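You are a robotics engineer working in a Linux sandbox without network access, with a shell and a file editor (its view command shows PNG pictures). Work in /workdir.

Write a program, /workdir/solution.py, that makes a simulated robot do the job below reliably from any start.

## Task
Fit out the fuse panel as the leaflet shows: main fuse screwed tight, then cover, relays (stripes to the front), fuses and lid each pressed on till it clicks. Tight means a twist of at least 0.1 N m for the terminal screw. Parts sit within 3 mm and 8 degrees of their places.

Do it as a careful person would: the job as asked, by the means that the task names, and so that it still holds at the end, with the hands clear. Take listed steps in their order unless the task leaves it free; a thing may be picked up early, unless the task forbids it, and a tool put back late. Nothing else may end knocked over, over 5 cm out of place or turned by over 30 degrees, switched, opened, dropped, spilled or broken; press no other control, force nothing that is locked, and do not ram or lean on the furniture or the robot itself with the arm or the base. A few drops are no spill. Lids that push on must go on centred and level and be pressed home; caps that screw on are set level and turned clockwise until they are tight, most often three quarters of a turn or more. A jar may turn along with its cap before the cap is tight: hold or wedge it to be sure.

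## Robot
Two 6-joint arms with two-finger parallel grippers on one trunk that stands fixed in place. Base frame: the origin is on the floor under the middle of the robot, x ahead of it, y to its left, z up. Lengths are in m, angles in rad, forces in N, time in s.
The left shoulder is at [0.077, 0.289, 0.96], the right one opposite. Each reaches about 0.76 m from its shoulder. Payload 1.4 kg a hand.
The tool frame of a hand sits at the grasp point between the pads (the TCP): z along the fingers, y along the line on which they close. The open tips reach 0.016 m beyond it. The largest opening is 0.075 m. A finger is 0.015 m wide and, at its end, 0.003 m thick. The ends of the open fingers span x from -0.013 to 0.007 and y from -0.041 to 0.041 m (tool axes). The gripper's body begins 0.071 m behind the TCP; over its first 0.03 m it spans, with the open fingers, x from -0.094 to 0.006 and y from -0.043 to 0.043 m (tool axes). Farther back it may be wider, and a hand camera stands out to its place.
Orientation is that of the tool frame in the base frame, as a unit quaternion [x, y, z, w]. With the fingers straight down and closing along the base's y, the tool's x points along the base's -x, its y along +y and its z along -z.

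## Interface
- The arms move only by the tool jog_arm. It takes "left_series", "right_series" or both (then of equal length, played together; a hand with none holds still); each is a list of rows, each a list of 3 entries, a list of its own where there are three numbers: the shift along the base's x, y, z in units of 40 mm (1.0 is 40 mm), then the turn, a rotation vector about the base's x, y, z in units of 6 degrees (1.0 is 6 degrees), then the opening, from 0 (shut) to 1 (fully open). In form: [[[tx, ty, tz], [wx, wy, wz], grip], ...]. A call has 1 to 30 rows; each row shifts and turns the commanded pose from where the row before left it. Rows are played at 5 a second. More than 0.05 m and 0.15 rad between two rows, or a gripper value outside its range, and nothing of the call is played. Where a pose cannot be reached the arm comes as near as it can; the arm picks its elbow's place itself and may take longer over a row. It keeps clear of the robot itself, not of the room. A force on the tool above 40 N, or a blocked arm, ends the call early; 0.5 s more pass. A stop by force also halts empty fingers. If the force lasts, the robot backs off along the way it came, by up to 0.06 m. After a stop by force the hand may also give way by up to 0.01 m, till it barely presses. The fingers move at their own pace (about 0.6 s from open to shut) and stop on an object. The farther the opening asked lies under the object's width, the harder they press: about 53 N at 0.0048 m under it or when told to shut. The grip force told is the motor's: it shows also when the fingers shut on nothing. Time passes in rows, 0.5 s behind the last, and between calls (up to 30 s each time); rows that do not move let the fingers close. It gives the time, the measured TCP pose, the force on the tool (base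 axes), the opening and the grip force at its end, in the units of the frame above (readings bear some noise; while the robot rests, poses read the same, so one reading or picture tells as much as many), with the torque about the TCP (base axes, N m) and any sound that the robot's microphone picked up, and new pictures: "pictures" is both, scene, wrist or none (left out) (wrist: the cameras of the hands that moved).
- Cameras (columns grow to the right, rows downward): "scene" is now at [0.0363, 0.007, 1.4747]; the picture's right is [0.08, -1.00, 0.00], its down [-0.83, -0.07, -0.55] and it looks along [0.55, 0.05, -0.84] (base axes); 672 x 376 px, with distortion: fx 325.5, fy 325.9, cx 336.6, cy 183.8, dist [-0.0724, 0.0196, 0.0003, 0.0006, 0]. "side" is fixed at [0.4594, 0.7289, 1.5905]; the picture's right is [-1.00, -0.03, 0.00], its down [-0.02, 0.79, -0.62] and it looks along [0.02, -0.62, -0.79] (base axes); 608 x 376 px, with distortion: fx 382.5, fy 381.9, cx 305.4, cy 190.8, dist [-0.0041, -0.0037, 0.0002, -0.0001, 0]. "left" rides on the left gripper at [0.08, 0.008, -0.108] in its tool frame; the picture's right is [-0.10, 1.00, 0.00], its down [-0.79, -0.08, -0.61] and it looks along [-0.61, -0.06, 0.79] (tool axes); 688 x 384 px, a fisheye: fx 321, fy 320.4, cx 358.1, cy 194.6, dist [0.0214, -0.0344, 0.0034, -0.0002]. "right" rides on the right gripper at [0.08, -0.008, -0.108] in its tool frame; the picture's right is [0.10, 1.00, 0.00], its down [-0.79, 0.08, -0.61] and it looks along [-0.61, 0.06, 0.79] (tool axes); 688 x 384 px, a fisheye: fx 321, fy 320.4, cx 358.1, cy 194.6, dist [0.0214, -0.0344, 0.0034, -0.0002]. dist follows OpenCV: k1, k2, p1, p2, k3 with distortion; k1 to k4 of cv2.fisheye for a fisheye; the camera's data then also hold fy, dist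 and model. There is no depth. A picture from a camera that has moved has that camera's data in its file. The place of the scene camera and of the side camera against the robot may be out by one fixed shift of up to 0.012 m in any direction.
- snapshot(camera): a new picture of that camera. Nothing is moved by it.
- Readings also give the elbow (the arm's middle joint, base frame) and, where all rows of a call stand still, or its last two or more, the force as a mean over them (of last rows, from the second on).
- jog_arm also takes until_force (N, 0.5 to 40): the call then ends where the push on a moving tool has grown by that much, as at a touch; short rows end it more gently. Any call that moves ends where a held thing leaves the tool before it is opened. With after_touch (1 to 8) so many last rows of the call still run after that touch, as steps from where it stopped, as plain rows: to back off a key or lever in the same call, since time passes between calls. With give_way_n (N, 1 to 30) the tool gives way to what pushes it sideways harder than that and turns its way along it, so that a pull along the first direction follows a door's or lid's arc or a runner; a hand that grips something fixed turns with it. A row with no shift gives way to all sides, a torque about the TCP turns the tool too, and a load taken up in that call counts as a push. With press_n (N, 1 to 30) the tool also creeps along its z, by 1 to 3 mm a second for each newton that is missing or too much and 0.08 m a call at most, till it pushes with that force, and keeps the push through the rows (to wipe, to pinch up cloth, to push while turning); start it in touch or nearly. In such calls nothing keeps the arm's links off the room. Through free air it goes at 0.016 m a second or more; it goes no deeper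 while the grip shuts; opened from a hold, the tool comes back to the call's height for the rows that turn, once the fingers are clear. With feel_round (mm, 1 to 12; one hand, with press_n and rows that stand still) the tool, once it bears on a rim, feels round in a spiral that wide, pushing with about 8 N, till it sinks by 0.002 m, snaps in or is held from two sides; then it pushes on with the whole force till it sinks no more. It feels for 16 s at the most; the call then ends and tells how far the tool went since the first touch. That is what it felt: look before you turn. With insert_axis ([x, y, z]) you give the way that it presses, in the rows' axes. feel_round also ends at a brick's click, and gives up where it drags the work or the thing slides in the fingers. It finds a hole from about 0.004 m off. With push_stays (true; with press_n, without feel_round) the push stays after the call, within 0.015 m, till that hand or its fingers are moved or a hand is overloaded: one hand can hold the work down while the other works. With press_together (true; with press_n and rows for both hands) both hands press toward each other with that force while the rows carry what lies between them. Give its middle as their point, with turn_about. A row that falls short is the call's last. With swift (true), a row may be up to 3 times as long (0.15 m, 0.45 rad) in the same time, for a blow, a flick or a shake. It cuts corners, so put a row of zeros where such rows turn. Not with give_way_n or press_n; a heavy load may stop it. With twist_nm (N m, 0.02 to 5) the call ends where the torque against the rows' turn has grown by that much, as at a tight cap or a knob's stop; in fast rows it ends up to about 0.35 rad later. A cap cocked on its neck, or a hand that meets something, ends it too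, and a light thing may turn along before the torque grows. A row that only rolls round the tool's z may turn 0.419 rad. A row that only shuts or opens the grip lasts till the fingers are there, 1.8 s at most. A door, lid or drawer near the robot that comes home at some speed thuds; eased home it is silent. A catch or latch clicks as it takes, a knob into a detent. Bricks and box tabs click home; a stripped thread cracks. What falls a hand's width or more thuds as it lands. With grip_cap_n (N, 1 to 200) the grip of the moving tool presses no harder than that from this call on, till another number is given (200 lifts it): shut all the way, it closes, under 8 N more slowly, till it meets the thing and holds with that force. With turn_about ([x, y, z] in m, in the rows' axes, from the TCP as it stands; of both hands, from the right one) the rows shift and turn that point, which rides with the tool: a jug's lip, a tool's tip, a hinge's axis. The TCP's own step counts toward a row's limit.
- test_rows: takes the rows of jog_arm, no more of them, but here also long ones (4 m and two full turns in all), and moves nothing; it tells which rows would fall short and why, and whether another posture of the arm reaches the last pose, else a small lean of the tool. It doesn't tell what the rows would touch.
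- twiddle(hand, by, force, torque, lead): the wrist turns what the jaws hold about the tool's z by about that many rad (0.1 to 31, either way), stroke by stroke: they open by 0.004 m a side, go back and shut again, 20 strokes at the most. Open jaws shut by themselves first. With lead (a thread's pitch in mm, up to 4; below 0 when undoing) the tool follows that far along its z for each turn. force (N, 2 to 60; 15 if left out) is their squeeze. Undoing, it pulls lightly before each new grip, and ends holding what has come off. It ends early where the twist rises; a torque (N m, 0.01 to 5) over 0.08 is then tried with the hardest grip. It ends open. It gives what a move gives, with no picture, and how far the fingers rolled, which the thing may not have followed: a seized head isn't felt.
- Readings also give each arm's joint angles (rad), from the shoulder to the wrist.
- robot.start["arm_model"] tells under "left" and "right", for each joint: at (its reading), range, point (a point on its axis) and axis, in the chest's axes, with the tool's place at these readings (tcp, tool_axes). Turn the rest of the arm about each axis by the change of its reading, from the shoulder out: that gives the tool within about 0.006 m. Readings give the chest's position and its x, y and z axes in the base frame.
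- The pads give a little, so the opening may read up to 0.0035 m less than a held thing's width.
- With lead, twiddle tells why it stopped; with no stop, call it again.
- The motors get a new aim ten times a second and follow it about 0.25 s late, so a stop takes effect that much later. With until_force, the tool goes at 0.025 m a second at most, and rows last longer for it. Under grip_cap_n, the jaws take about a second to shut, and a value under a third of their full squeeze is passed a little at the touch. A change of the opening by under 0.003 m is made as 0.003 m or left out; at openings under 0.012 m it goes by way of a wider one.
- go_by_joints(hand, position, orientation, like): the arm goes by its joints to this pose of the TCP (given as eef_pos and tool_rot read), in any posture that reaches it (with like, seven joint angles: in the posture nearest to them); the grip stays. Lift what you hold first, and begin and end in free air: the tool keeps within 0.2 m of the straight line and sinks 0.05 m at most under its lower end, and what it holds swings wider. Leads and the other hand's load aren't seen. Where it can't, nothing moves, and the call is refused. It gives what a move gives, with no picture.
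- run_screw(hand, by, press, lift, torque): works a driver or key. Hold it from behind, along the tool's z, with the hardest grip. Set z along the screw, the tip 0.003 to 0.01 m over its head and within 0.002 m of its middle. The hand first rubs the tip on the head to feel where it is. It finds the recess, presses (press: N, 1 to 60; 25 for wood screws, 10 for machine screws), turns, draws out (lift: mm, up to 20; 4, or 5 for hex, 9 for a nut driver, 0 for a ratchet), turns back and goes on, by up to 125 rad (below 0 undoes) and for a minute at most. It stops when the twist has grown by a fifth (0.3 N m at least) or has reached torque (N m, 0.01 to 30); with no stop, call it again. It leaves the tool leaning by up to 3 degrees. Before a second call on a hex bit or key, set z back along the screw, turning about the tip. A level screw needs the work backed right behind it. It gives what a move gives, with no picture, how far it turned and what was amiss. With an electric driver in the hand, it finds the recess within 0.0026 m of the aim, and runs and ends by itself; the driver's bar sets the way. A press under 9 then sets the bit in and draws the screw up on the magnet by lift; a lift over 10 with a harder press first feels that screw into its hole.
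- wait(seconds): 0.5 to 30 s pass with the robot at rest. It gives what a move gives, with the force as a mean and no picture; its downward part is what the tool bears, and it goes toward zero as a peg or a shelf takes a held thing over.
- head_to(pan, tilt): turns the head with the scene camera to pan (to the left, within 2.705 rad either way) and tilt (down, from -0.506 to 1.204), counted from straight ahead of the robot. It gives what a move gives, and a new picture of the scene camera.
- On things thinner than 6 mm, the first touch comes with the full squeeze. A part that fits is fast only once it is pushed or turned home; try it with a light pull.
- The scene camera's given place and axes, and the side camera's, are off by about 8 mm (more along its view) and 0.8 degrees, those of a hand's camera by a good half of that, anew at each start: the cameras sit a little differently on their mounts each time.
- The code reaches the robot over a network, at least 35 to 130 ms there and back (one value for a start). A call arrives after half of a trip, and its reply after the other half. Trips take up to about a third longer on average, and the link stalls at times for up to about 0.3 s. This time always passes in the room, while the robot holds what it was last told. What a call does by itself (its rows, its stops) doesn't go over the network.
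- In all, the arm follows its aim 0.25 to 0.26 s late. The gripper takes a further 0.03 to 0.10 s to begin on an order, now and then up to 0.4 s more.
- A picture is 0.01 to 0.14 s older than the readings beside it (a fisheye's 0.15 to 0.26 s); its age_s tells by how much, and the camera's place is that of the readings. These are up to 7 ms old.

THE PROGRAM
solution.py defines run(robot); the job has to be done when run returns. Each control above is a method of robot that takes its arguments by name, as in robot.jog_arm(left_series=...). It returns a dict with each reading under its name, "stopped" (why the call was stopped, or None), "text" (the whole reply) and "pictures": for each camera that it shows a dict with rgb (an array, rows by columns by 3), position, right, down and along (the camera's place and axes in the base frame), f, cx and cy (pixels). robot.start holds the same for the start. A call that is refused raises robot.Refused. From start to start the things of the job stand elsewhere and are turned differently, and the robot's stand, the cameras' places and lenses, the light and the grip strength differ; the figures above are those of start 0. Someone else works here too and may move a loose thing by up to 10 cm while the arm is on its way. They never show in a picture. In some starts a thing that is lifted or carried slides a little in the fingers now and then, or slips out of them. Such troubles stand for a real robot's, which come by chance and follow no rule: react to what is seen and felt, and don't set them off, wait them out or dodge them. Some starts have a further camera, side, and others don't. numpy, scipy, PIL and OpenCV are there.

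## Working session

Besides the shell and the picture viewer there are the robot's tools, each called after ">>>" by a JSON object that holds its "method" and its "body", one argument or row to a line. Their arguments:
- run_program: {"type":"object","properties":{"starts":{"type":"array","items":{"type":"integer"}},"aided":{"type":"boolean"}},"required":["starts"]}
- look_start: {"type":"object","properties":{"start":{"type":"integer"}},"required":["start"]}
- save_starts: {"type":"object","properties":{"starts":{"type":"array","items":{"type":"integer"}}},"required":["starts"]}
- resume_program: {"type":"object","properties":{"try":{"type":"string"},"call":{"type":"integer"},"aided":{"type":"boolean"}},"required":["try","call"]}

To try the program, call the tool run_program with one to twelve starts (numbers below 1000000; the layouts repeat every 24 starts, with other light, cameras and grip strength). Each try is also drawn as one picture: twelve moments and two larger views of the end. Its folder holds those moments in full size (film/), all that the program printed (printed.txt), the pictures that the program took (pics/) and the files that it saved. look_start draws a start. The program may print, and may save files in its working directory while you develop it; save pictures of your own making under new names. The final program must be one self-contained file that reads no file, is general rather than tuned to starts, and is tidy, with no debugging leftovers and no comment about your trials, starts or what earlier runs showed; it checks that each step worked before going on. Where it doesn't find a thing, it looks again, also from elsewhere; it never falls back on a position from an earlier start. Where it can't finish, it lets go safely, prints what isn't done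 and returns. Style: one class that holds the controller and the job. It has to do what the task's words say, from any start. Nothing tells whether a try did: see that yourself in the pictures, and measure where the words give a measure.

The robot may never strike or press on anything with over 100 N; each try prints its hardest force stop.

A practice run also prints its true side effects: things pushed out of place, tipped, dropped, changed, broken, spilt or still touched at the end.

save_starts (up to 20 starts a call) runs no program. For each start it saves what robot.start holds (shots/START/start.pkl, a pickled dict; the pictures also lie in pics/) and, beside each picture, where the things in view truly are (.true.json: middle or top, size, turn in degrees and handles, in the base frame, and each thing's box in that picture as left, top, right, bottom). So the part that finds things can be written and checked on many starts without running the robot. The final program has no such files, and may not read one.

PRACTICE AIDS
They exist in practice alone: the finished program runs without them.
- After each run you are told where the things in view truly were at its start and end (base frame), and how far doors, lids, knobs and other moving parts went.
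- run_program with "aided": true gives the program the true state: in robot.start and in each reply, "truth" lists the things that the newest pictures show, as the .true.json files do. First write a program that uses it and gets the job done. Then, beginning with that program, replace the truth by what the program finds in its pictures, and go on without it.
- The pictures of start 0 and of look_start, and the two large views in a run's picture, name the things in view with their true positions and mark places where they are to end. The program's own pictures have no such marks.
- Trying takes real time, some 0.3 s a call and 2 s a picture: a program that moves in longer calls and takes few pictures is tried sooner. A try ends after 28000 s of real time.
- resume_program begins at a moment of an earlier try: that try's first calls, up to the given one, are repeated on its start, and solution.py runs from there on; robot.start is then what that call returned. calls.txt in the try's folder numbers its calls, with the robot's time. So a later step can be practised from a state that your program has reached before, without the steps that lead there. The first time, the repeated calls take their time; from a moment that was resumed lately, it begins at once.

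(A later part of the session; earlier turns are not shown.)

```bash
cd /workdir && cat dev/ctl.py
```

```text
from models import *

CAMERA_MOUNT = {"right": frame((0.0800, -0.0077, -0.1070), turn((-0.534, -0.484, 1.4157))),
                "left": frame((0.0800, 0.0078, -0.1060), turn((-0.496, -0.547, 1.6020)))}
JITTER = spread(0.8, 0.17)
FUSE_RACK = (("orange", "green", "orange", "yellow"), ("yellow", "blue", "green", "red"))
RELAY_RACK = (("white", "blue"), ("white", "brown"))


class Trouble(Exception):
    pass


class Base:
    def __init__(self, robot):
        self.robot = robot
        self.now = robot.start
        self.grip = {hand: 1.0 for hand in SIDE}
        self.aim = {hand: self.reading(hand) for hand in SIDE}
        self.sag = {hand: np.zeros(6) for hand in SIDE}
        self.errors = {hand: ARM_GUESS.copy() for hand in SIDE}
        self.doubt = {hand: np.diag(ARM_DOUBT ** 2) for hand in SIDE}
        self.local = {hand: np.eye(4) for hand in SIDE}
        self.mount = dict(CAMERA_MOUNT)
        self.clicked = False
        self.learnt = set()
        self.scenes = []
        self.things = {}
        self.add("panel", panel_model(), at=flat(z=PLATE))
        for name, part in (("fuse rack", rack_model(159.3)), ("relay rack", rack_model(119.6)), ("tray", tray_model()),
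                           ("cover", cover_model()), ("lid", lid_model()), ("stand", stand_model()),
                           ("leaflet", leaflet_model())):
            self.add(name, part, at=flat(z=TABLE))
        self.add("driver", driver_model(), "stand", flat(0, 0, 6.5 * MM))
        self.add("main fuse", main_fuse_model(), "tray", flat(0, 0, 20 * MM))
        for k, x in enumerate((-22, 22)):
            self.add(f"screw {k}", screw_model(), "tray", flat(x * MM, -58 * MM, 23.5 * MM))
        for r, row in enumerate(FUSE_RACK):
            for c, colour in enumerate(row):
                self.add(f"fuse {r}{c}", fuse_model(colour), "fuse rack", flat(0.024 - 0.048 * r, 0.054 - 0.036 * c, 0.026))
        for r, row in enumerate(RELAY_RACK):
            for c, colour in enumerate(row):
                self.add(f"relay {r}{c}", relay_model(colour), "relay rack", flat(0.026 - 0.052 * r, 0.03 - 0.06 * c, 0.026, c * (2 * r - 1) * np.pi / 2))

    def note(self, *words):
        pass

    # ------------------------------------------------------------ what is where
    def add(self, name, part, on=None, at=None):
        self.things[name] = SimpleNamespace(name=name, model=part, on=on, at=at, origin=(on, at), home=None, surveyed=None,
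                                            found=name[-1].isdigit(), fast=False, lost=False, fallen=False, askew=False,
                                            slid=False, goal=None, tilt=None)

    def pose(self, name):
        if name is None or name in SIDE:
            return np.eye(4) if name is None else self.tool(name)
        return self.pose(self.things[name].on) @ self.things[name].at

    def root(self, name):
        on = self.things[name].on
        return name if on is None or on in SIDE else self.root(on)

    def attach(self, name, on, pose=None):
        thing = self.things[name]
        thing.on, thing.at = on, inverse(self.pose(on)) @ (self.pose(name) if pose is None else pose)

    def assembly(self, name, without=()):
        return joined((np.eye(4), self.things[name].model), *[(thing.at, self.assembly(thing.name, without))
                      for thing in self.things.values() if thing.on == name and thing.name not in without])

    def held(self, hand):
        return next((thing for thing in self.things.values() if thing.on == hand), None)

    def bulk(self, name):
        return [(self.pose(name) @ inner, corners) for inner, corners in self.things[name].model.bulk]

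    def obstacles(self, without=()):
        return [part for name, thing in self.things.items()
                if thing.on not in SIDE and not thing.lost and name not in without for part in self.bulk(name)]

    # ------------------------------------------------------------ the arms
    def reading(self, hand):
        return frame(self.now[f"{hand}_eef_pos"], Rotation.from_quat(self.now[f"{hand}_tool_rot"]).as_matrix())

    def opening(self, hand):
        return self.now[f"{hand}_opening"]

    def tool(self, hand):
        return self.local[hand] @ true_tool(hand, self.reading(hand), self.errors[hand])

    def as_read(self, hand, goal, rounds=3):
        """What the arm reads when its tool is truly at goal."""
        goal = read = inverse(self.local[hand]) @ goal
        for _ in range(rounds):
            read = nudged(read, gap(true_tool(hand, read, self.errors[hand]), goal))
        return read

    def play(self, hand, poses, still=0, look=False, **options):
        """Takes the hand's aim through poses (as read), one a row where a row can go that far."""
        path, pace = [self.aim[hand]], 3 if options.get("swift") else 1
        for pose in poses:
            path += straight(path[-1], pose, 0.048 * pace, 0.145 * pace)
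        steps = [gap(a, b) for a, b in zip(path, path[1:])]
        if look and steps and np.linalg.norm(steps[-1][:3]) > 6 * MM:
            # A sudden stop leaves the arm swinging, the more so the farther it reaches.
            steps[-1:] = 0.7 * steps[-1], 0.3 * steps[-1]
            still = max(still, 1 + (np.linalg.norm(path[-1][:3, 3] - arm_base(hand)) > 0.66))
        steps += [np.zeros(6)] * max(still, look)
        rows = [[(step[:3] / 0.04).tolist(), (step[3:] / (6 * DEG)).tolist(), self.grip[hand]] for step in steps]
        self.aim[hand] = path[-1]
        while rows:
            batch, rows = rows[:30], rows[30:]
            pictures = {"pictures": "wrist"} if look and not rows else {}
            self.now = self.robot.jog_arm(**{f"{hand}_series": batch}, **options, **pictures)
            self.clicked |= "snap" in self.now["text"] or "click" in self.now["text"]
            if self.now["stopped"]:
                self.aim[hand] = nudged(self.reading(hand), self.sag[hand])
                self.check_grip(hand)
                break
        return self.now["stopped"]

    def trim(self, hand, share):
        """Takes up a share of the gap that sag and friction leave between the aim and the arm."""
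        change = share * gap(self.aim[hand], self.reading(hand))
        self.aim[hand], self.sag[hand] = nudged(self.aim[hand], change), self.sag[hand] + change

    def set_opening(self, hand, opening):
        self.grip[hand] = float(opening / FULL_OPENING)
        self.play(hand, [], 1)

    def move(self, hand, goal, step=0.02, trim=0.6, **options):
        self.trim(hand, trim)
        return self.play(hand, straight(self.aim[hand], self.as_read(hand, goal), step), **options)

    def miss(self, hand, goal, point=(0, 0, 0.016)):
        return gap(self.tool(hand) @ frame(point), goal @ frame(point))

    def clearance(self, hand, tools, opening, boxes, load=None):
        points, room = hand_points(opening)
        if load is not None:
            extra = carry(load.at, box_points(load.model))
            points, room = np.vstack([points, extra]), np.r_[room, np.zeros(len(extra))]
        return min((distances(carry(tool, points), boxes) - room).min() for tool in tools)

    def travel(self, hand, goal, look=False):
        """Goes to goal over the top of whatever is in the way."""
        self.trim(hand, 0.7)
        start, end, boxes = self.aim[hand], self.as_read(hand, goal), self.obstacles()
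        best = None
        for lift in (0, 0.015, 0.03, 0.05, 0.075, 0.1, 0.13):
            height = min(start[2, 3], end[2, 3]) + lift
            up, down = (raised(pose, max(height - pose[2, 3], 0)) for pose in (start, end))
            across = swept(hand, up, down)
            truly = [true_tool(hand, pose, self.errors[hand]) for pose in across]
            tools = [pose for a, b in zip(truly, truly[1:]) for pose in straight(a, b, 0.012)] or truly
            room = self.clearance(hand, tools, max(self.opening(hand), self.grip[hand] * FULL_OPENING), boxes, self.held(hand))
            if best is None or room > best[0]:
                best = room, (straight(start, up) if height > start[2, 3] else []) + across + (straight(down, end) if height > end[2, 3] else [])
            if room > 0.02:
                break
        self.note("travel room", best[0] / MM, "lift", lift)
        if best[0] < -3 * MM or joint_margin(hand, end) < -0.15:
            raise Trouble(f"the {hand} arm has no free way to its goal")
        path = [start]
        for pose in best[1]:
            path += straight(path[-1], arm_chain(hand, within_limits(hand, pose))[0], 0.045, 0.14)
        if self.play(hand, path[1:], look=look):
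            if self.held(hand):
                self.play(hand, [], 3)
            raise Trouble(f"the {hand} arm was stopped on its way: {self.now['stopped']}")

    def park(self, hand):
        goal = leaning((0.25, -0.47 * SIDE[hand], 0.97))
        if np.linalg.norm(gap(self.tool(hand), goal)[:3]) > 0.05:
            self.travel(hand, goal)

    # ------------------------------------------------------------ seeing
    def wrist_view(self, hand):
        if hand not in (self.now.get("pictures") or ()):
            self.play(hand, [], look=True)
        view = make_view(self.now["pictures"][hand])
        view.hand, view.read, view.opening = hand, self.reading(hand), self.opening(hand)
        self.aim_view(view, self.tool(hand))
        for hull in hand_hulls(view.opening):
            shade(view, carry(self.tool(hand), hull))
        return view

    def aim_view(self, view, tool):
        view.pose = tool @ self.mount[view.hand]
        view.blockers = [hull_solid(carry(tool, hull), 0.8 * MM) for hull in hand_hulls(view.opening)]

    def find_mount(self, hand):
        """Finds where the hand's camera truly sits, from the outline of the fingers in its pictures."""
        tool, doubt, found = np.eye(4), spread(6, 0.5), 0
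        for opening in (0.075, 0.04, 0.02, 0.06, 0.03):
            self.grip[hand] = opening / FULL_OPENING
            self.play(hand, [], 2, look=True)
            view = self.wrist_view(hand)
            view.pose, view.blockers = CAMERA_MOUNT[hand], []
            shifts = [(0, 0, 0)] if found else [(0, 0, 0), *(np.vstack([np.eye(3), -np.eye(3)]) * 7 * MM)]
            fits = [fit_edges(view, finger_model(view.opening), tool, doubt, start=frame(shift) @ tool,
                              reaches=(4, 3, 2, 2) if found else (14, 10, 7, 5, 3, 2, 2)) for shift in shifts]
            fit = max(fits, key=lambda fit: fit.match)
            self.note("mount", hand, fit.match, gap(np.eye(4), fit.pose) / MM)
            if fit.match > 0.65:
                tool, doubt, found = fit.pose, np.linalg.inv(np.linalg.inv(doubt) + fit.information), found + 1
            if found == 2:
                self.mount[hand] = inverse(tool) @ CAMERA_MOUNT[hand]
                return
        raise Trouble(f"the {hand} camera does not show the fingers")

    def survey(self):
        """Finds roughly, with the scene camera, the things that stand on the table."""
        for hand in SIDE:
            self.park(hand)
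        self.now = self.robot.head_to(pan=0.0, tilt=0.95)
        view = make_view(self.now["pictures"]["scene"])
        self.scenes[1:] = [make_view(self.now["pictures"]["scene"])]
        for name in ("panel", "leaflet", "stand", "fuse rack", "relay rack", "tray", "cover", "lid"):
            thing, part = self.things[name], self.assembly(name)
            if thing.on is None and not (thing.lost or thing.fallen) and (thing.surveyed is None or name not in ("panel", "leaflet")):
                yaws = np.arange(-30, 31, 2) if name in ("panel", "leaflet") else np.arange(-90, 90, 6)
                around, span = flat(0.58, 0, thing.at[2, 3]), np.array([0.33, 0.56])
                if thing.surveyed is not None:
                    around, span, yaws = thing.at, 0.14, yaw_of(thing.at) / DEG + np.arange(-48, 49, 6)
                pose, score = search(view, part, around, span, yaws * DEG, 3 * MM)
                self.note("survey", name, pose[:2, 3], yaw_of(pose) / DEG, score)
                if thing.surveyed is None or np.linalg.norm(gap(thing.surveyed, pose)[:2]) > 0.008:
                    thing.at, thing.surveyed, thing.found = pose, pose, False
            for inner, corners in part.bulk:
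                shade(view, carry(self.pose(name) @ inner, lattice(corners)))

    def blockers(self, without):
        return [planes for name, thing in self.things.items() if name not in without and self.root(name) not in without
                and name != "leaflet" and not thing.lost for planes in solids_of(thing.model, self.pose(name), -0.5 * MM)]

    def locate(self, view, name, without=(), span=0.02, learn=True, within=np.inf):
        """Fits a thing that stands on the table to a hand's picture, and learns from it how the arm errs."""
        hand, thing, part = view.hand, self.things[name], self.assembly(name, without)
        errors, before = self.errors[hand], self.local[hand]
        self.local[hand] = np.eye(4)
        tool = true_tool(hand, view.read, errors)
        self.aim_view(view, tool)
        slopes = np.array([gap(tool, true_tool(hand, view.read, errors + 1e-6 * row)) / 1e-6 for row in np.eye(len(errors))]).T
        blockers = self.blockers([name]) + [planes for other in without for planes in solids_of(self.things[other].model, self.pose(other), -1 * MM)]

        def starts():
            yield thing.at, NARROW
            yield thing.at, WIDE
            yaws = yaw_of(thing.at) + (np.arange(-6, 7, 2) if name == "panel" else np.arange(-45, 46, 5)) * DEG
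            for sought in [self.assembly(name)] + [part] * (len(without) > 0):
                for height in (0, -0.012, 0.012) if name == "panel" else (0,):
                    yield search(view, sought, raised(thing.at, height), span, yaws, 2 * MM)[0], WIDE
            for hop in HOPS if name != "panel" else ():
                yield levelled(best[0].pose, thing.at[2, 3]) @ hop, NARROW

        best = None
        for start, reaches in starts():
            prior = thing.at if name == "panel" else start
            over = lever(tool[:3, 3], prior[:3, 3])
            doubt = over @ (slopes @ self.doubt[hand] @ slopes.T + JITTER) @ over.T
            if name != "panel":
                doubt += spread(np.array([6, 6, 0.2]), np.array([0.1, 0.1, 4]))
            fit = fit_edges(view, part, prior, doubt, blockers, start, reaches)
            if best is None or merit(fit) > merit(best[0]):
                best = fit, prior, over, doubt
            if fit.match > (0.62 if span < 0.04 else 0.75) and fit.count > 60:
                break
        fit, prior, over, doubt = best
        self.note("locate", name, fit.match, fit.count, gap(thing.at, fit.pose)[:3] / MM, gap(thing.at, fit.pose)[3:] / DEG)
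        self.shown(view, part, fit.pose, blockers)
        shift = np.linalg.norm(carry(fit.pose @ inverse(thing.at), tool[:3, 3]) - tool[:3, 3])
        self.note("   shift", shift / MM)
        enough = 0.36 if shift < 3 * MM and fit.count > 80 else 0.52 if name == "panel" and shift > 5 * MM else 0.44
        if fit.match < enough or fit.count < 30 or shift > within:
            self.local[hand] = before
            self.aim_view(view, self.tool(hand))
            return False
        gain = learn * self.doubt[hand] @ (over @ slopes).T @ np.linalg.inv(doubt)
        self.errors[hand] = errors - gain @ gap(prior, fit.pose)
        self.doubt[hand] = self.doubt[hand] - gain @ (doubt - np.linalg.inv(np.linalg.inv(doubt) + fit.information)) @ gain.T
        seen = true_tool(hand, view.read, self.errors[hand]) @ inverse(tool) @ fit.pose
        if name != "panel":
            thing.at = levelled(seen, thing.at[2, 3])
        self.local[hand] = thing.at @ inverse(seen)
        self.aim_view(view, self.tool(hand))
        return True

    def shown(self, view, part, pose, blockers=()):
        pass

    def reachable(self, hand, goal):
        return joint_margin(hand, self.as_read(hand, goal, 1))

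    def learn_arm(self, hand):
        """Looks at the panel from a few sides."""
        panel, side, learnt = self.pose("panel"), SIDE[hand], 0
        for x, y, z, heading, tilt in ((-30, 20, 140, 10, 10), (-10, 40, 90, 45, 25), (-10, 60, 70, -25, 30), (0, 20, 60, 20, 45),
                                       (-60, 0, 170, 0, 15), (-40, 80, 110, 30, 20), (-20, 0, 100, 0, 30)):
            place = carry(panel, np.array([x, -side * y, z]) * MM)
            goal = next((pose for pose in (leaning(place, side * heading * DEG, (tilt + more) * DEG) for more in range(0, 40, 5))
                         if self.reachable(hand, pose) > 0.1), None)
            if goal is None:
                continue
            self.travel(hand, goal, look=True)
            learnt += self.locate(self.wrist_view(hand), "panel", self.loose_on("panel"), 0.05 if learnt < 2 else 0.02)
            if learnt == 4:
                self.learnt.add(hand)
                self.things["panel"].found = True
                return
        raise Trouble(f"the {hand} camera does not find the panel")
```

```bash
cd /workdir && sed -n 1,583p dev/core.py
```

```text
import contextlib
import itertools
from functools import partial
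from types import SimpleNamespace

import cv2
import numpy as np
from scipy.optimize import linear_sum_assignment
from scipy.spatial import ConvexHull
from scipy.spatial.transform import Rotation

MM = 1e-3
DEG = np.pi / 180
TABLE = 0.740
SIDE = {"right": 1, "left": -1}


# ---------------------------------------------------------------- rigid motions
def turn(vector):
    return cv2.Rodrigues(np.asarray(vector, float))[0]


def frame(position=(0, 0, 0), rotation=None):
    pose = np.eye(4)
    pose[:3, 3] = position
    if rotation is not None:
        pose[:3, :3] = rotation
    return pose


def flat(x=0.0, y=0.0, z=0.0, yaw=0.0):
    return frame((x, y, z), turn((0, 0, yaw)))


def inverse(pose):
    return frame(-pose[:3, :3].T @ pose[:3, 3], pose[:3, :3].T)


def carry(pose, points):
    return np.asarray(points, float) @ pose[:3, :3].T + pose[:3, 3]


def yaw_of(pose):
    return np.arctan2(pose[1, 0] - pose[0, 1], pose[0, 0] + pose[1, 1])


def wrap(angle, period=2 * np.pi):
    return (angle + period / 2) % period - period / 2


def nudged(pose, step):
    """The pose shifted by step[:3] and turned about its own origin by step[3:], in base axes."""
    return frame(pose[:3, 3] + step[:3], turn(step[3:]) @ pose[:3, :3])


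def gap(start, end):
    """The step that nudges start into end."""
    rotation = Rotation.from_matrix(end[:3, :3] @ start[:3, :3].T).as_rotvec()
    return np.r_[end[:3, 3] - start[:3, 3], rotation]


def lever(origin, point):
    """Turns a nudge about origin into the same motion as a nudge about point."""
    matrix = np.eye(6)
    matrix[:3, 3:] = np.cross(np.eye(3), point - origin).T
    return matrix


def spread(shift, angle, axes=np.eye(3)):
    """The covariance of a nudge, from its sizes in mm and degrees along the given axes."""
    both = np.kron(np.eye(2), axes)
    return both @ np.diag(np.r_[np.ones(3) * shift * MM, np.ones(3) * angle * DEG] ** 2) @ both.T


def raised(pose, height):
    return flat(z=height) @ pose


def backed(tool, distance):
    """A tool pose drawn back upward, square to the line on which the fingers close."""
    up = np.array([0, 0, 1]) - tool[2, 1] * tool[:3, 1]
    return frame(distance * up / np.linalg.norm(up)) @ tool


CUBE_TURNS = np.array([frame(rotation=rotation) for rotation in Rotation.create_group("O").as_matrix().round()])


def rest_for(up):
    """How a box lies on one of its faces so that its direction up is nearest to upward."""
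    return max(CUBE_TURNS, key=lambda rest: rest[2, :3] @ up + 1e-3 * np.trace(rest))


def leaning(position, yaw=0.0, tilt=0.0):
    """A tool pose with a level closing line whose fingers lean by tilt toward the heading yaw."""
    return frame(position, turn((0, 0, yaw)) @ turn((0, np.pi - tilt, 0)))


# ---------------------------------------------------------------- the arm
UPPER_ARM, FOREARM, FOREARM_BEND, LEAST_BEND, WRIST = 0.264, 0.25224, 0.2402, 0.27, 0.0739
SHOULDER_OUT, TCP_IN_WRIST = 0.02, np.array([0.0442, 0.0, 0.1664])
JOINT_LOW = np.array([-2.5, -1.5, 0.42, -1.45, 0.1, -2.0])
JOINT_HIGH = np.array([2.9, 2.0, 3.0, 1.45, 3.04, 2.0])
STIFFNESS = np.array([300.0, 330.0, 300.0, 22.0, 18.0, 18.0])


def arm_base(hand):
    return np.array([0.06, -0.3 * SIDE[hand], 0.96])


def arm_chain(hand, q):
    """The tool pose, and a point and the axis of each of the six joints."""
    side = SIDE[hand]
    swing = turn((0, 0, side * q[0]))
    pitches = np.array([q[1], q[1] + q[2] - FOREARM_BEND, q[1] + q[2] + q[3]])
    links = np.c_[np.sin(pitches), np.zeros(3), np.cos(pitches)] * [[UPPER_ARM], [FOREARM], [WRIST]]
    points = np.cumsum(np.vstack([(0, 0, 0), (SHOULDER_OUT, 0, 0), links, (0, 0, 0)]), axis=0)
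    points = points @ swing.T + arm_base(hand)
    wrist = swing @ turn((0, pitches[2], 0))
    tool = wrist @ turn((side * (q[4] - np.pi / 2), 0, 0)) @ turn((0, 0, side * q[5]))
    axes = np.array([(0, 0, side), *[swing[:, 1]] * 3, side * wrist[:, 0], side * tool[:, 2]])
    return frame(points[5] + tool @ TCP_IN_WRIST, tool), points, axes


def arm_joints(hand, pose):
    """The joint angles for a tool pose. Beyond the arm's reach the elbow's angle falls under its limit."""
    side = SIDE[hand]
    wrist = pose[:3, 3] - pose[:3, :3] @ TCP_IN_WRIST - arm_base(hand)
    swing = np.arctan2(wrist[1], wrist[0])
    tool = turn((0, 0, -swing)) @ pose[:3, :3]
    pitch = np.arctan2(tool[0, 2], tool[2, 2]) % (2 * np.pi)
    out = np.hypot(wrist[0], wrist[1]) - SHOULDER_OUT - WRIST * np.sin(pitch)
    up = wrist[2] - WRIST * np.cos(pitch)
    cosine = (out ** 2 + up ** 2 - UPPER_ARM ** 2 - FOREARM ** 2) / (2 * UPPER_ARM * FOREARM)
    bend = np.arccos(np.clip(cosine, -1, 1)) - max(cosine - 1, 0)
    shoulder = np.arctan2(out, up) - np.arctan2(FOREARM * np.sin(bend), UPPER_ARM + FOREARM * np.cos(bend))
    elbow = bend + FOREARM_BEND
    return np.array([side * swing, shoulder, elbow, pitch - shoulder - elbow,
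                     np.pi / 2 - side * np.arcsin(np.clip(tool[1, 2], -1, 1)),
                     side * np.arctan2(tool[1, 0], tool[1, 1])])


def joint_margin(hand, pose):
    """How far, in rad, the joint that is nearest to its limit is from it; each 5 mm of reach to spare count as 0.1 rad."""
    q = arm_joints(hand, pose)
    bend = q[2] - FOREARM_BEND
    spare = UPPER_ARM * FOREARM / (UPPER_ARM + FOREARM) * (np.cos(LEAST_BEND) - np.cos(max(bend, 0)) + min(bend, 0))
    return min((q - JOINT_LOW).min(), (JOINT_HIGH - q).min(), 20 * spare)


def pushing(hand, read, point, force):
    """The aim at which the soft arm, held at the pose read, pushes on point (in the tool's axes) with force."""
    q = arm_joints(hand, read)
    pose, points, axes = arm_chain(hand, q)
    torques = (axes * np.cross(carry(pose, point) - points, force)).sum(1)
    return arm_chain(hand, q + torques / STIFFNESS)[0] @ inverse(pose) @ read


def gravity_torques(pose, points, axes):
    centres = np.array([(points[1] + points[2]) / 2, (points[2] + points[3]) / 2, (points[3] + points[4]) / 2,
                        points[4], points[5] + 0.07 * pose[:3, 2]])
    masses = np.triu(np.tile([1.4, 1.0, 0.45, 0.4, 0.7], (6, 1)), -1)
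    levers = masses @ centres - masses.sum(1)[:, None] * points
    return 9.81 * (levers[:, 0] * axes[:, 1] - levers[:, 1] * axes[:, 0])


# What may be amiss between an arm's readings and its true pose: the shift and turn of its foot,
# the zero of each joint, and the sag of each joint per N m.
ARM_DOUBT = np.r_[[15 * MM] * 3, 0.3 * DEG, 0.3 * DEG, 1.0 * DEG,
                  np.array([1.0, 1.0, 1.0, 2.5, 2.0, 1.5]) * DEG, 1e-6, 0.001, 0.002, 0.008, 0.02, 1e-6]
ARM_GUESS = np.r_[np.zeros(12), 0, 0.0005, 0.0005, 0.008, 0.02, 0]


def true_tool(hand, read, errors):
    q = arm_joints(hand, read)
    pose, points, axes = arm_chain(hand, q)
    bent = arm_chain(hand, q + errors[6:12] + errors[12:18] * gravity_torques(pose, points, axes))[0]
    foot = frame(arm_base(hand))
    return nudged(foot, errors[:6]) @ inverse(foot) @ bent @ inverse(pose) @ read


# ---------------------------------------------------------------- cameras
def make_view(picture):
    axes = np.array([picture["right"], picture["down"], picture["along"]], float).T
    left, _, right = np.linalg.svd(axes)
    return SimpleNamespace(rgb=picture["rgb"].astype(np.float32), pose=frame(picture["position"], left @ right),
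                           focal=np.array([picture["f"], picture["fy"]]), dist=np.array(picture["dist"], float),
                           centre=np.array([picture["cx"], picture["cy"]]), fisheye=picture["model"] == "fisheye",
                           blockers=[], shade=np.zeros(picture["rgb"].shape[:2], np.float32))


def project(view, points):
    local = (points - view.pose[:3, 3]) @ view.pose[:3, :3]
    k = view.dist
    radius = np.hypot(local[..., 0], local[..., 1]) + 1e-12
    if view.fisheye:
        angle = np.minimum(np.arctan2(radius, local[..., 2]), 1.5)
        square = angle ** 2
        scale = angle * (1 + square * (k[0] + square * (k[1] + square * (k[2] + square * k[3])))) / radius
    else:
        tangent = np.minimum(radius / np.maximum(local[..., 2], 1e-6), 2.0)
        square = tangent ** 2
        scale = tangent * (1 + square * (k[0] + square * (k[1] + square * k[4]))) / radius
    return local[..., :2] * scale[..., None] * view.focal + view.centre


def shade(view, points):
    """Marks what the hull of points covers in the picture as not to be searched."""
    middles = (points[:, None] + points[None]).reshape(-1, 3) / 2
    cv2.fillConvexPoly(view.shade, cv2.convexHull(np.round(project(view, middles)).astype(np.int32)), 1.0)


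def cast(view, points, level):
    """The outline, in mm, that points cast from the camera on a level plane."""
    rays = points - view.pose[:3, 3]
    return cv2.convexHull(np.float32((points - rays * (points[:, 2:] - level) / rays[:, 2:])[:, :2] / MM))


def middle_of(outline):
    moments = cv2.moments(outline)
    return np.array([moments["m10"], moments["m01"]]) / moments["m00"] * MM


def overlap(first, second):
    shared = cv2.intersectConvexConvex(first, second)[0]
    return shared / (cv2.contourArea(first) + cv2.contourArea(second) - shared)


def in_picture(view, pixels, border=4):
    size = np.array(view.rgb.shape[1::-1])
    inside = np.all((pixels > border) & (pixels < size - 1 - border), axis=-1)
    if view.fisheye:
        inside &= np.linalg.norm((pixels - view.centre) / view.focal, axis=-1) < 0.98
    return inside


def sample(image, pixels):
    pixels = pixels.astype(np.float32)
    return cv2.remap(image, pixels[..., 0], pixels[..., 1], cv2.INTER_LINEAR, borderMode=cv2.BORDER_REPLICATE)


# ---------------------------------------------------------------- models made of boxes
def box(x, y, z):
    """Corner to corner, from ranges in mm; a single number is a width about zero."""
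    return np.array([(-v / 2, v / 2) if np.isscalar(v) else v for v in (x, y, z)], float).T * MM


def table_grid(middle, span, cell):
    return np.stack(np.meshgrid(*(middle[k] + np.arange(-span[k], span[k], cell) for k in (0, 1)), TABLE), axis=-1)[:, :, 0]


def lattice(corners, count=2):
    return np.array(np.meshgrid(*np.linspace(*corners, count).T)).reshape(3, -1).T


def solid(pose, corners):
    """A box as the planes [normal, offset] that bound it."""
    normals = np.vstack([-pose[:3, :3].T, pose[:3, :3].T])
    return np.c_[normals, np.r_[-corners[0], corners[1]] + normals @ pose[:3, 3]]


def hidden(eye, points, solids, slack=0.6 * MM):
    """Which points lie behind one of the convex solids, seen from eye."""
    rays = points - eye
    end = 1 - slack / np.linalg.norm(rays, axis=1)
    covered = np.zeros(len(points), bool)
    for planes in solids:
        speed = rays @ planes[:, :3].T
        when = (planes[:, 3] - planes[:, :3] @ eye) / np.where(np.abs(speed) < 1e-12, 1e-12, speed)
        enter = np.where(speed < 0, when, 0).max(1)
        leave = np.where(speed >= 0, when, np.inf).min(1)
        covered |= (enter < leave) & (enter < end)
    return covered


def line_marks(start, end, inward=(0, 0, 0), step=2 * MM, trim=0.8 * MM):
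    """Rows of [point, tangent, direction to the darker side or zeros] along an edge."""
    length = np.linalg.norm(end - start)
    tangent = (end - start) / length
    count = int(np.clip((length - 2 * trim) / step, 1, 24))
    along = trim + (np.arange(count) + 0.5) / count * (length - 2 * trim)
    return np.c_[start + along[:, None] * tangent, np.tile(np.r_[tangent, inward], (count, 1))]


def box_marks(corners, foot=True):
    marks = []
    for axis in range(3):
        for first in (0, 1):
            for second in (0, 1):
                start = corners[0].copy()
                start[(axis + 1) % 3] = corners[first, (axis + 1) % 3]
                start[(axis + 2) % 3] = corners[second, (axis + 2) % 3]
                end = start.copy()
                end[axis] = corners[1, axis]
                if foot or end[2] > corners[0, 2]:
                    marks.append(line_marks(start, end))
    return np.vstack(marks)


def patch_marks(corners, dark=1):
    """The rim of a level rectangle that is darker (or, with -1, lighter) than what is round it."""
    (x0, y0, _), (x1, y1, z) = corners
    rim = np.array([(x0, y0, z), (x1, y0, z), (x1, y1, z), (x0, y1, z)])
    inward = dark * np.array([(0, 1, 0), (-1, 0, 0), (0, -1, 0), (1, 0, 0)])
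    return np.vstack([line_marks(rim[i], rim[(i + 1) % 4], inward[i], trim=0.5 * MM) for i in range(4)])


def ring_marks(x, y, z, radius, dark=1, count=12):
    angles = np.arange(count) * 2 * np.pi / count
    out = np.c_[np.cos(angles), np.sin(angles), np.zeros(count)]
    return np.c_[(np.array([x, y, z]) + radius * out) * MM, np.cross((0, 0, 1), out), -dark * out]


def painted(colour, corners, counts=(4, 2, 2), weight=1.0, inset=1.2 * MM):
    """Spots (colour, point, weight) spread through a box."""
    inset = np.minimum(inset, (corners[1] - corners[0]) / 2)
    lines = [np.linspace(high, low, n) for low, high, n in zip(corners[0] + inset, corners[1] - inset, counts)]
    points = np.stack(np.meshgrid(*lines), axis=-1).reshape(-1, 3)
    return [(colour, point, weight / len(points)) for point in points]


ROUND = 90


def round_marks(profile, power, oblong=1.0):
    """Marks all over a body whose section is a rounded rectangle; profile holds rows of height and width in mm."""
    heights = np.arange(profile[0][0], profile[-1][0], 1.5)
    angles = np.arange(ROUND) * 2 * np.pi / ROUND
    section = np.c_[np.cos(angles), np.sin(angles)]
    section *= (oblong, 1) / np.linalg.norm(section, power, axis=1)[:, None]
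    across = np.interp(heights, *np.transpose(profile))[:, None, None] / 2 * section
    points = np.dstack([across, np.repeat(heights[:, None], len(angles), 1)]) * MM
    up, around = np.gradient(points, axis=0), np.roll(points, -1, 1) - np.roll(points, 1, 1)
    return np.dstack([points, *(v / np.linalg.norm(v, axis=2)[..., None] for v in (up, np.cross(up, around), around))])


def model(boxes=(), marks=(), plain=(), spots=(), shell=(), contour=np.zeros((0, 9))):
    """Boxes whose edges show, further marks, boxes that only hide things, spots of colour,
    boxes that only fill space, and marks that show only where they lie on the outline."""
    rows = [box_marks(corners) for corners in boxes] + list(marks)
    return SimpleNamespace(marks=np.vstack(rows + [np.zeros((0, 9))]), contour=contour, spots=list(spots),
                           boxes=[(np.eye(4), corners) for corners in (*boxes, *plain)],
                           bulk=[(np.eye(4), corners) for corners in (*boxes, *plain, *shell)])


def joined(*placed):
    """One model from (pose, model) pairs."""
    whole = model(spots=[(colour, carry(pose, point), weight) for pose, part in placed for colour, point, weight in part.spots])
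    for pose, part in placed:
        for key in ("marks", "contour"):
            rows = (getattr(part, key).reshape(-1, 3) @ pose[:3, :3].T).reshape(-1, 9) + np.r_[pose[:3, 3], np.zeros(6)]
            setattr(whole, key, np.vstack([getattr(whole, key), rows]))
        for key in ("boxes", "bulk"):
            getattr(whole, key).extend((pose @ inner, corners) for inner, corners in getattr(part, key))
    return whole


def solids_of(part, pose, shrink=0.0):
    return [solid(pose @ inner, corners + [[shrink], [-shrink]]) for inner, corners in part.boxes]


def visible_marks(view, part, pose, blockers=()):
    rings = part.contour.reshape(-1, ROUND, 9)
    facing = ((rings[..., :3] - carry(inverse(pose), view.pose[:3, 3])) * rings[..., 6:]).sum(2) > 0
    marks = np.vstack([part.marks, rings[facing != np.roll(facing, 1, 1)] * np.repeat([1, 1, 0], 3)])
    points = carry(pose, marks[:, :3])
    shown = in_picture(view, project(view, points))
    solids = solids_of(part, pose, 0.1 * MM) + list(view.blockers) + list(blockers)
    shown[shown] = ~hidden(view.pose[:3, 3], points[shown], solids)
    return marks[shown]


def edge_profiles(view, marks, pose, reach):
    """Across each mark: how plainly it should show, its normal in the picture, and how much like an edge each half pixel is."""
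    points = carry(pose, marks[:, :3])
    pixels = project(view, points)
    along = project(view, points + 1e-4 * marks[:, 3:6] @ pose[:3, :3].T) - pixels
    along /= np.linalg.norm(along, axis=1)[:, None] + 1e-12
    normals = along[:, ::-1] * [1, -1]
    darker = ((project(view, points + MM * marks[:, 6:] @ pose[:3, :3].T) - pixels) * normals).sum(1)
    offsets = np.arange(-2 * reach - 2, 2 * reach + 3) / 2
    line = pixels[:, None] + offsets[:, None] * normals[:, None]
    colours = sum(sample(view.rgb, line + shift * along[:, None]) for shift in (-1.2, 0, 1.2)) / 3
    change = (colours[:, 4:] - colours[:, :-4]) / (0.5 * (colours[:, 4:] + colours[:, :-4]).mean(2)[..., None] + 25)
    strength = np.where(darker[:, None] == 0, np.sqrt((change ** 2).mean(2)),
                        np.maximum(-np.sign(darker)[:, None] * change.mean(2), 0))
    return np.where(darker == 0, 1, np.minimum(darker ** 2, 1)), normals, offsets[2:-2], strength


def pixel_slopes(view, marks, pose, normals):
    """How each mark moves along its normal with each of the six components of a nudge."""
    points = carry(pose, marks[:, :3])
    pixels = project(view, points)
    slopes = np.stack([((project(view, points + 1e-5 * axis) - pixels) * normals).sum(1) / 1e-5
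                       for axis in np.eye(3)], axis=1)
    return np.c_[slopes, np.cross(points - pose[:3, 3], slopes)]


NARROW, WIDE = (5, 4, 3, 2, 2), (12, 9, 6, 4, 3, 2, 2)


def fit_edges(view, part, prior, doubt, blockers=(), start=None, reaches=NARROW):
    """The pose near prior (doubt: its 6 x 6 covariance) at which the model's edges lie on the picture's."""
    pose = prior if start is None else start
    stiffness = np.linalg.inv(doubt)
    result = SimpleNamespace(pose=pose, match=0.0, count=0, information=np.zeros((6, 6)))
    for reach in reaches:
        marks = visible_marks(view, part, pose, blockers)
        if len(marks) < 6:
            return result
        plain, normals, offsets, strength = edge_profiles(view, marks, pose, reach)
        peaks = (strength[:, 1:-1] >= strength[:, :-2]) & (strength[:, 1:-1] > strength[:, 2:])
        liking = peaks * np.sqrt(strength[:, 1:-1]) * np.exp(-0.5 * (offsets[1:-1] / (0.8 * reach)) ** 2)
        best, rows = liking.argmax(1) + 1, np.arange(len(marks))
        before, top, after = (strength[rows, best + k] for k in (-1, 0, 1))
        found = offsets[best] + 0.25 * (before - after) / np.minimum(before - 2 * top + after, -1e-9)
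        trust = peaks.any(1) * np.clip((top - 0.03) / 0.12, 0, 1)
        slopes = pixel_slopes(view, marks, pose, normals)
        step, off_prior = np.zeros(6), gap(pose, prior)
        for width in (reach, reach / 2, reach / 4, reach / 4):
            weights = trust / (1 + ((found - slopes @ step) / width) ** 2) ** 2
            information = slopes.T @ (slopes * weights[:, None])
            step = np.linalg.solve(information + stiffness, slopes.T @ (weights * found) + stiffness @ off_prior)
        pose = nudged(pose, step)
        agree = (trust > 0.15) & (np.abs(found - slopes @ step) < 0.8)
        result = SimpleNamespace(pose=pose, match=agree @ plain / (plain.sum() + 1e-9), count=int(agree.sum()), information=information)
    return result


def merit(fit):
    return fit.count * fit.match


def levelled(pose, height):
    return flat(*pose[:2, 3], height, yaw_of(pose))


# Edges that run side by side can hold a fit a few millimetres off; these hops shake it free.
HOPS = 2 * [flat(x * MM, y * MM, 0, yaw * DEG) for x, y, yaw in ((5, 0, 0), (-5, 0, 0), (0, 5, 0), (0, -5, 0), (0, 0, 7), (0, 0, -7))]


# ---------------------------------------------------------------- finding things by colour
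# Hue and its width in degrees, then the ranges of saturation and brightness, all against the table's colour.
COLOURS = {
    "red": (31, 13, 0.35, 9, 0.15, 9), "orange": (57, 11, 0.45, 9, 0.2, 9), "yellow": (80, 12, 0.25, 9, 0.2, 9),
    "green": (148, 35, 0.2, 9, 0.1, 9), "blue": (-102, 20, 0.25, 9, 0.15, 9), "purple": (-52, 28, 0.18, 9, 0.15, 9),
    "brown": (42, 20, 0.09, 0.7, 0.1, 0.85), "wood": (59, 22, 0.08, 0.42, 0.45, 9),
    "white": (-105, 60, 0.035, 0.22, 0.9, 9), "grey": (-105, 35, 0.07, 0.28, 0.75, 9),
    "slate": (-105, 45, 0.05, 0.3, 0.12, 0.72), "dark": (0, 1e4, -1, 0.45, 0.01, 0.66),
    "pale": (-105, 60, 0.025, 0.28, 0.6, 9), "black": (0, 1e4, -1, 0.45, 0.01, 0.36),
    "tint": (-120, 80, 0.008, 0.075, 0.6, 1.15), "table": (0, 1e4, -1, 0.04, 0.75, 1.35),
}


def table_colour(view):
    pixels = project(view, table_grid((0.6, 0), (0.3, 0.55), 0.01))
    colours = sample(view.rgb, pixels)[in_picture(view, pixels)] + 1
    green, blue = colours[:, 1] / colours[:, 0], colours[:, 2] / colours[:, 0]
    beige = (colours[:, 0] > 70) & (green > 0.83) & (green < 1.06) & (blue / green > 0.72) & (blue / green < 0.93)
    return np.median(colours[beige], axis=0) if beige.sum() > 20 else np.array([165.0, 152.0, 127.0])


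def likeness(view, colour, rgb=None):
    """How well, from 0 to 1, each pixel of the picture (or each of the given colours) has the named colour."""
    ratio = ((view.rgb if rgb is None else rgb) + 2) / table_colour(view).astype(np.float32)
    red, green, blue = np.moveaxis(ratio, -1, 0) / ratio.sum(-1)
    across, up = 1.5 * (red - green), 0.866 * (red + green - 2 * blue)
    hue, width, low, high, dim, bright = COLOURS[colour]
    strength, light = np.hypot(across, up), ratio.max(-1)
    inside = np.minimum.reduce([(strength - low) / (0.4 * abs(low)), (high - strength) / (0.4 * high),
                                (light - dim) / (0.3 * dim), (bright - light) / (0.3 * bright)])
    return np.clip(inside + 0.5, 0, 1) * np.exp(-(wrap(np.arctan2(up, across) / DEG - hue, 360) / width) ** 4)


def search(view, part, around, span, yaws, cell):
    """The level pose within span of around at which the part's spots meet their colours best, and how well."""
    radius = int(max(np.hypot(*point[:2]) for _, point, _ in part.spots) / cell) + 1
    steps = (np.ones(2) * span / cell).astype(int)
    xs, ys = (around[k, 3] + cell * np.arange(-n - radius, n + radius + 1) for k, n in enumerate(steps))
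    spots = [(colour, round(point[2] + around[2, 3], 3), point, weight) for colour, point, weight in part.spots]
    images = {colour: likeness(view, colour).astype(np.float32) for colour in {spot[0] for spot in spots}}
    maps = {}
    for height in {spot[1] for spot in spots}:
        grid = np.stack(np.meshgrid(xs, ys, height, indexing="ij"), axis=-1)[:, :, 0]
        pixels = project(view, grid)
        seen = in_picture(view, pixels) & (sample(view.shade, pixels) < 0.5)
        for colour in {spot[0] for spot in spots if spot[1] == height}:
            maps[colour, height] = np.where(seen, sample(images[colour], pixels), np.float32(0.3))
    best, pose = -1.0, around
    for yaw in yaws:
        score, rotation = np.zeros(2 * steps + 1, np.float32), turn((0, 0, yaw))
        for colour, height, point, weight in spots:
            i, j = radius + np.round(rotation[:2] @ point / cell).astype(int)
            score += np.float32(weight) * maps[colour, height][i:i + score.shape[0], j:j + score.shape[1]]
        score = cv2.GaussianBlur(score, (0, 0), 0.8)
        if score.max() > best:
            i, j = np.unravel_index(score.argmax(), score.shape)
            best, pose = score.max(), flat(xs[radius + i], ys[radius + j], around[2, 3], yaw)
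    return pose, best / sum(spot[3] for spot in spots)


# ---------------------------------------------------------------- the hand
FULL_OPENING = 75 * MM
FINGER_PROFILE = [(16, -6, 2.7), (-11, -33, 7.4), (-45, -67, 21.5), (-60, -82, 25.0)]  # z, far x, thickness


def finger_corners(opening, side, levels):
    return np.array([(x, side * (opening / MM / 2 + y), z) for z, far, thick in levels
                     for x in (6, far) for y in (0, thick)]) * MM


def finger_model(opening):
    """The outline of the fingers as the hand's camera sees it."""
    marks = []
    for side in (1, -1):
        tip, knee, shoulder, inner, heel, back = (
            np.array([x, side * (opening / MM / 2 + y), z]) * MM for x, y, z in
            ((6, 2.64, 16), (6, 7.35, -10.95), (6, 21.5, -45), (6, 0, 16), (-6, 0, 16), (-46, 1.75, -30)))
        marks += [line_marks(tip, knee, (0, -side, 0), 1.5 * MM, 1.5 * MM),
                  line_marks(knee, shoulder, (0, -side, 0), trim=1.5 * MM),
                  line_marks(heel, back, (0, side, 0), trim=2 * MM),
                  line_marks(inner, heel, (0, side, 0), 1.5 * MM, 1.5 * MM),
                  line_marks(inner, tip, (0, 0, -1), 0.6 * MM, 0.5 * MM)]
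    return model(marks=marks)


def hand_hulls(opening):
    """The corners of the convex pieces that make up the fingers and the gripper's body."""
    fingers = [finger_corners(opening, side, FINGER_PROFILE[k:k + 2]) for side in (1, -1) for k in range(3)]
    return fingers + [np.array([(x, y, z) for x in (-94, 10) for y in (-62, 62) for z in (-101, -57)]) * MM]


def hull_solid(points, grown=0.0):
    planes = np.unique(ConvexHull(points).equations.round(6), axis=0)
    return np.c_[planes[:, :3], grown - planes[:, 3]]


def hand_points(opening):
    """Points all over the fingers, the gripper, the wrist and the camera, and the room that each of them wants."""
    points = []
    for z in (17.3, 15, 12, 9, 6, 2, -3, -11, -22, -34, -45, -60):
        far, thick = (np.interp(-z, [-row[0] for row in FINGER_PROFILE], [row[k] for row in FINGER_PROFILE]) for k in (1, 2))
        points += [(x, side * (opening / MM / 2 + y), z) for side in (1, -1) for x in np.linspace(far, 6, 6)
                   for y in (0, thick)]
    points += [(x, y, z) for x in np.linspace(-94, 10, 5) for y in np.linspace(-62, 62, 6) for z in (-60, -100)]
    points += [(-44 + 46 * np.cos(a), 46 * np.sin(a), z) for a in np.arange(8) * np.pi / 4 for z in (-135, -170, -205)]
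    points += [(x, y, z) for x, z in ((102, -122), (94, -111), (86, -100), (68, -112), (88, -134)) for y in (-18, 0, 18)]
    points += [(x, 0, -120) for x in (20, 35, 50, 65)]
    points = np.array(points) * MM
    return points, np.clip((-points[:, 2] - 10 * MM) * 0.08, 0, 7 * MM)


def box_points(part):
    return np.array([carry(inner, point) for inner, corners in part.bulk
                     for _, point, _ in painted(None, corners, np.ceil((corners[1] - corners[0]) / 0.02).astype(int) + 1, inset=0)])


def distances(points, boxes):
    """How far each point is from the table and the nearest of the (pose, corners) boxes; below zero inside."""
    poses, corners = (np.array(column) for column in zip(*boxes))
    local = np.einsum("bpi,bij->bpj", points - poses[:, None, :3, 3], poses[:, :3, :3])
    outside = np.maximum(corners[:, None, 0] - local, local - corners[:, None, 1])
    away = np.linalg.norm(np.maximum(outside, 0), axis=2) + np.minimum(outside.max(2), 0)
    return np.minimum(away.min(0), points[:, 2] - TABLE)


def straight(start, end, step=0.03, angle=0.12):
    change = gap(start, end)
    count = int(max(np.linalg.norm(change[:3]) / step, np.linalg.norm(change[3:]) / angle)) + 1
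    return [nudged(start, change * k / count) for k in range(1, count + 1)]


def within_limits(hand, pose):
    return np.clip(arm_joints(hand, pose), JOINT_LOW + 0.03, JOINT_HIGH - 0.03)


def swept(hand, start, end):
    """The poses, a row apart, on the way along which all joints turn evenly."""
    first, last = within_limits(hand, start), within_limits(hand, end)
    for count in range(1, 200):
        poses = [arm_chain(hand, first + (last - first) * k / count)[0] for k in range(count + 1)]
        steps = np.array([gap(a, b) for a, b in zip(poses, poses[1:])])
        if np.linalg.norm(steps[:, :3], axis=1).max() < 0.036 and np.linalg.norm(steps[:, 3:], axis=1).max() < 0.125:
            return poses[1:]
```

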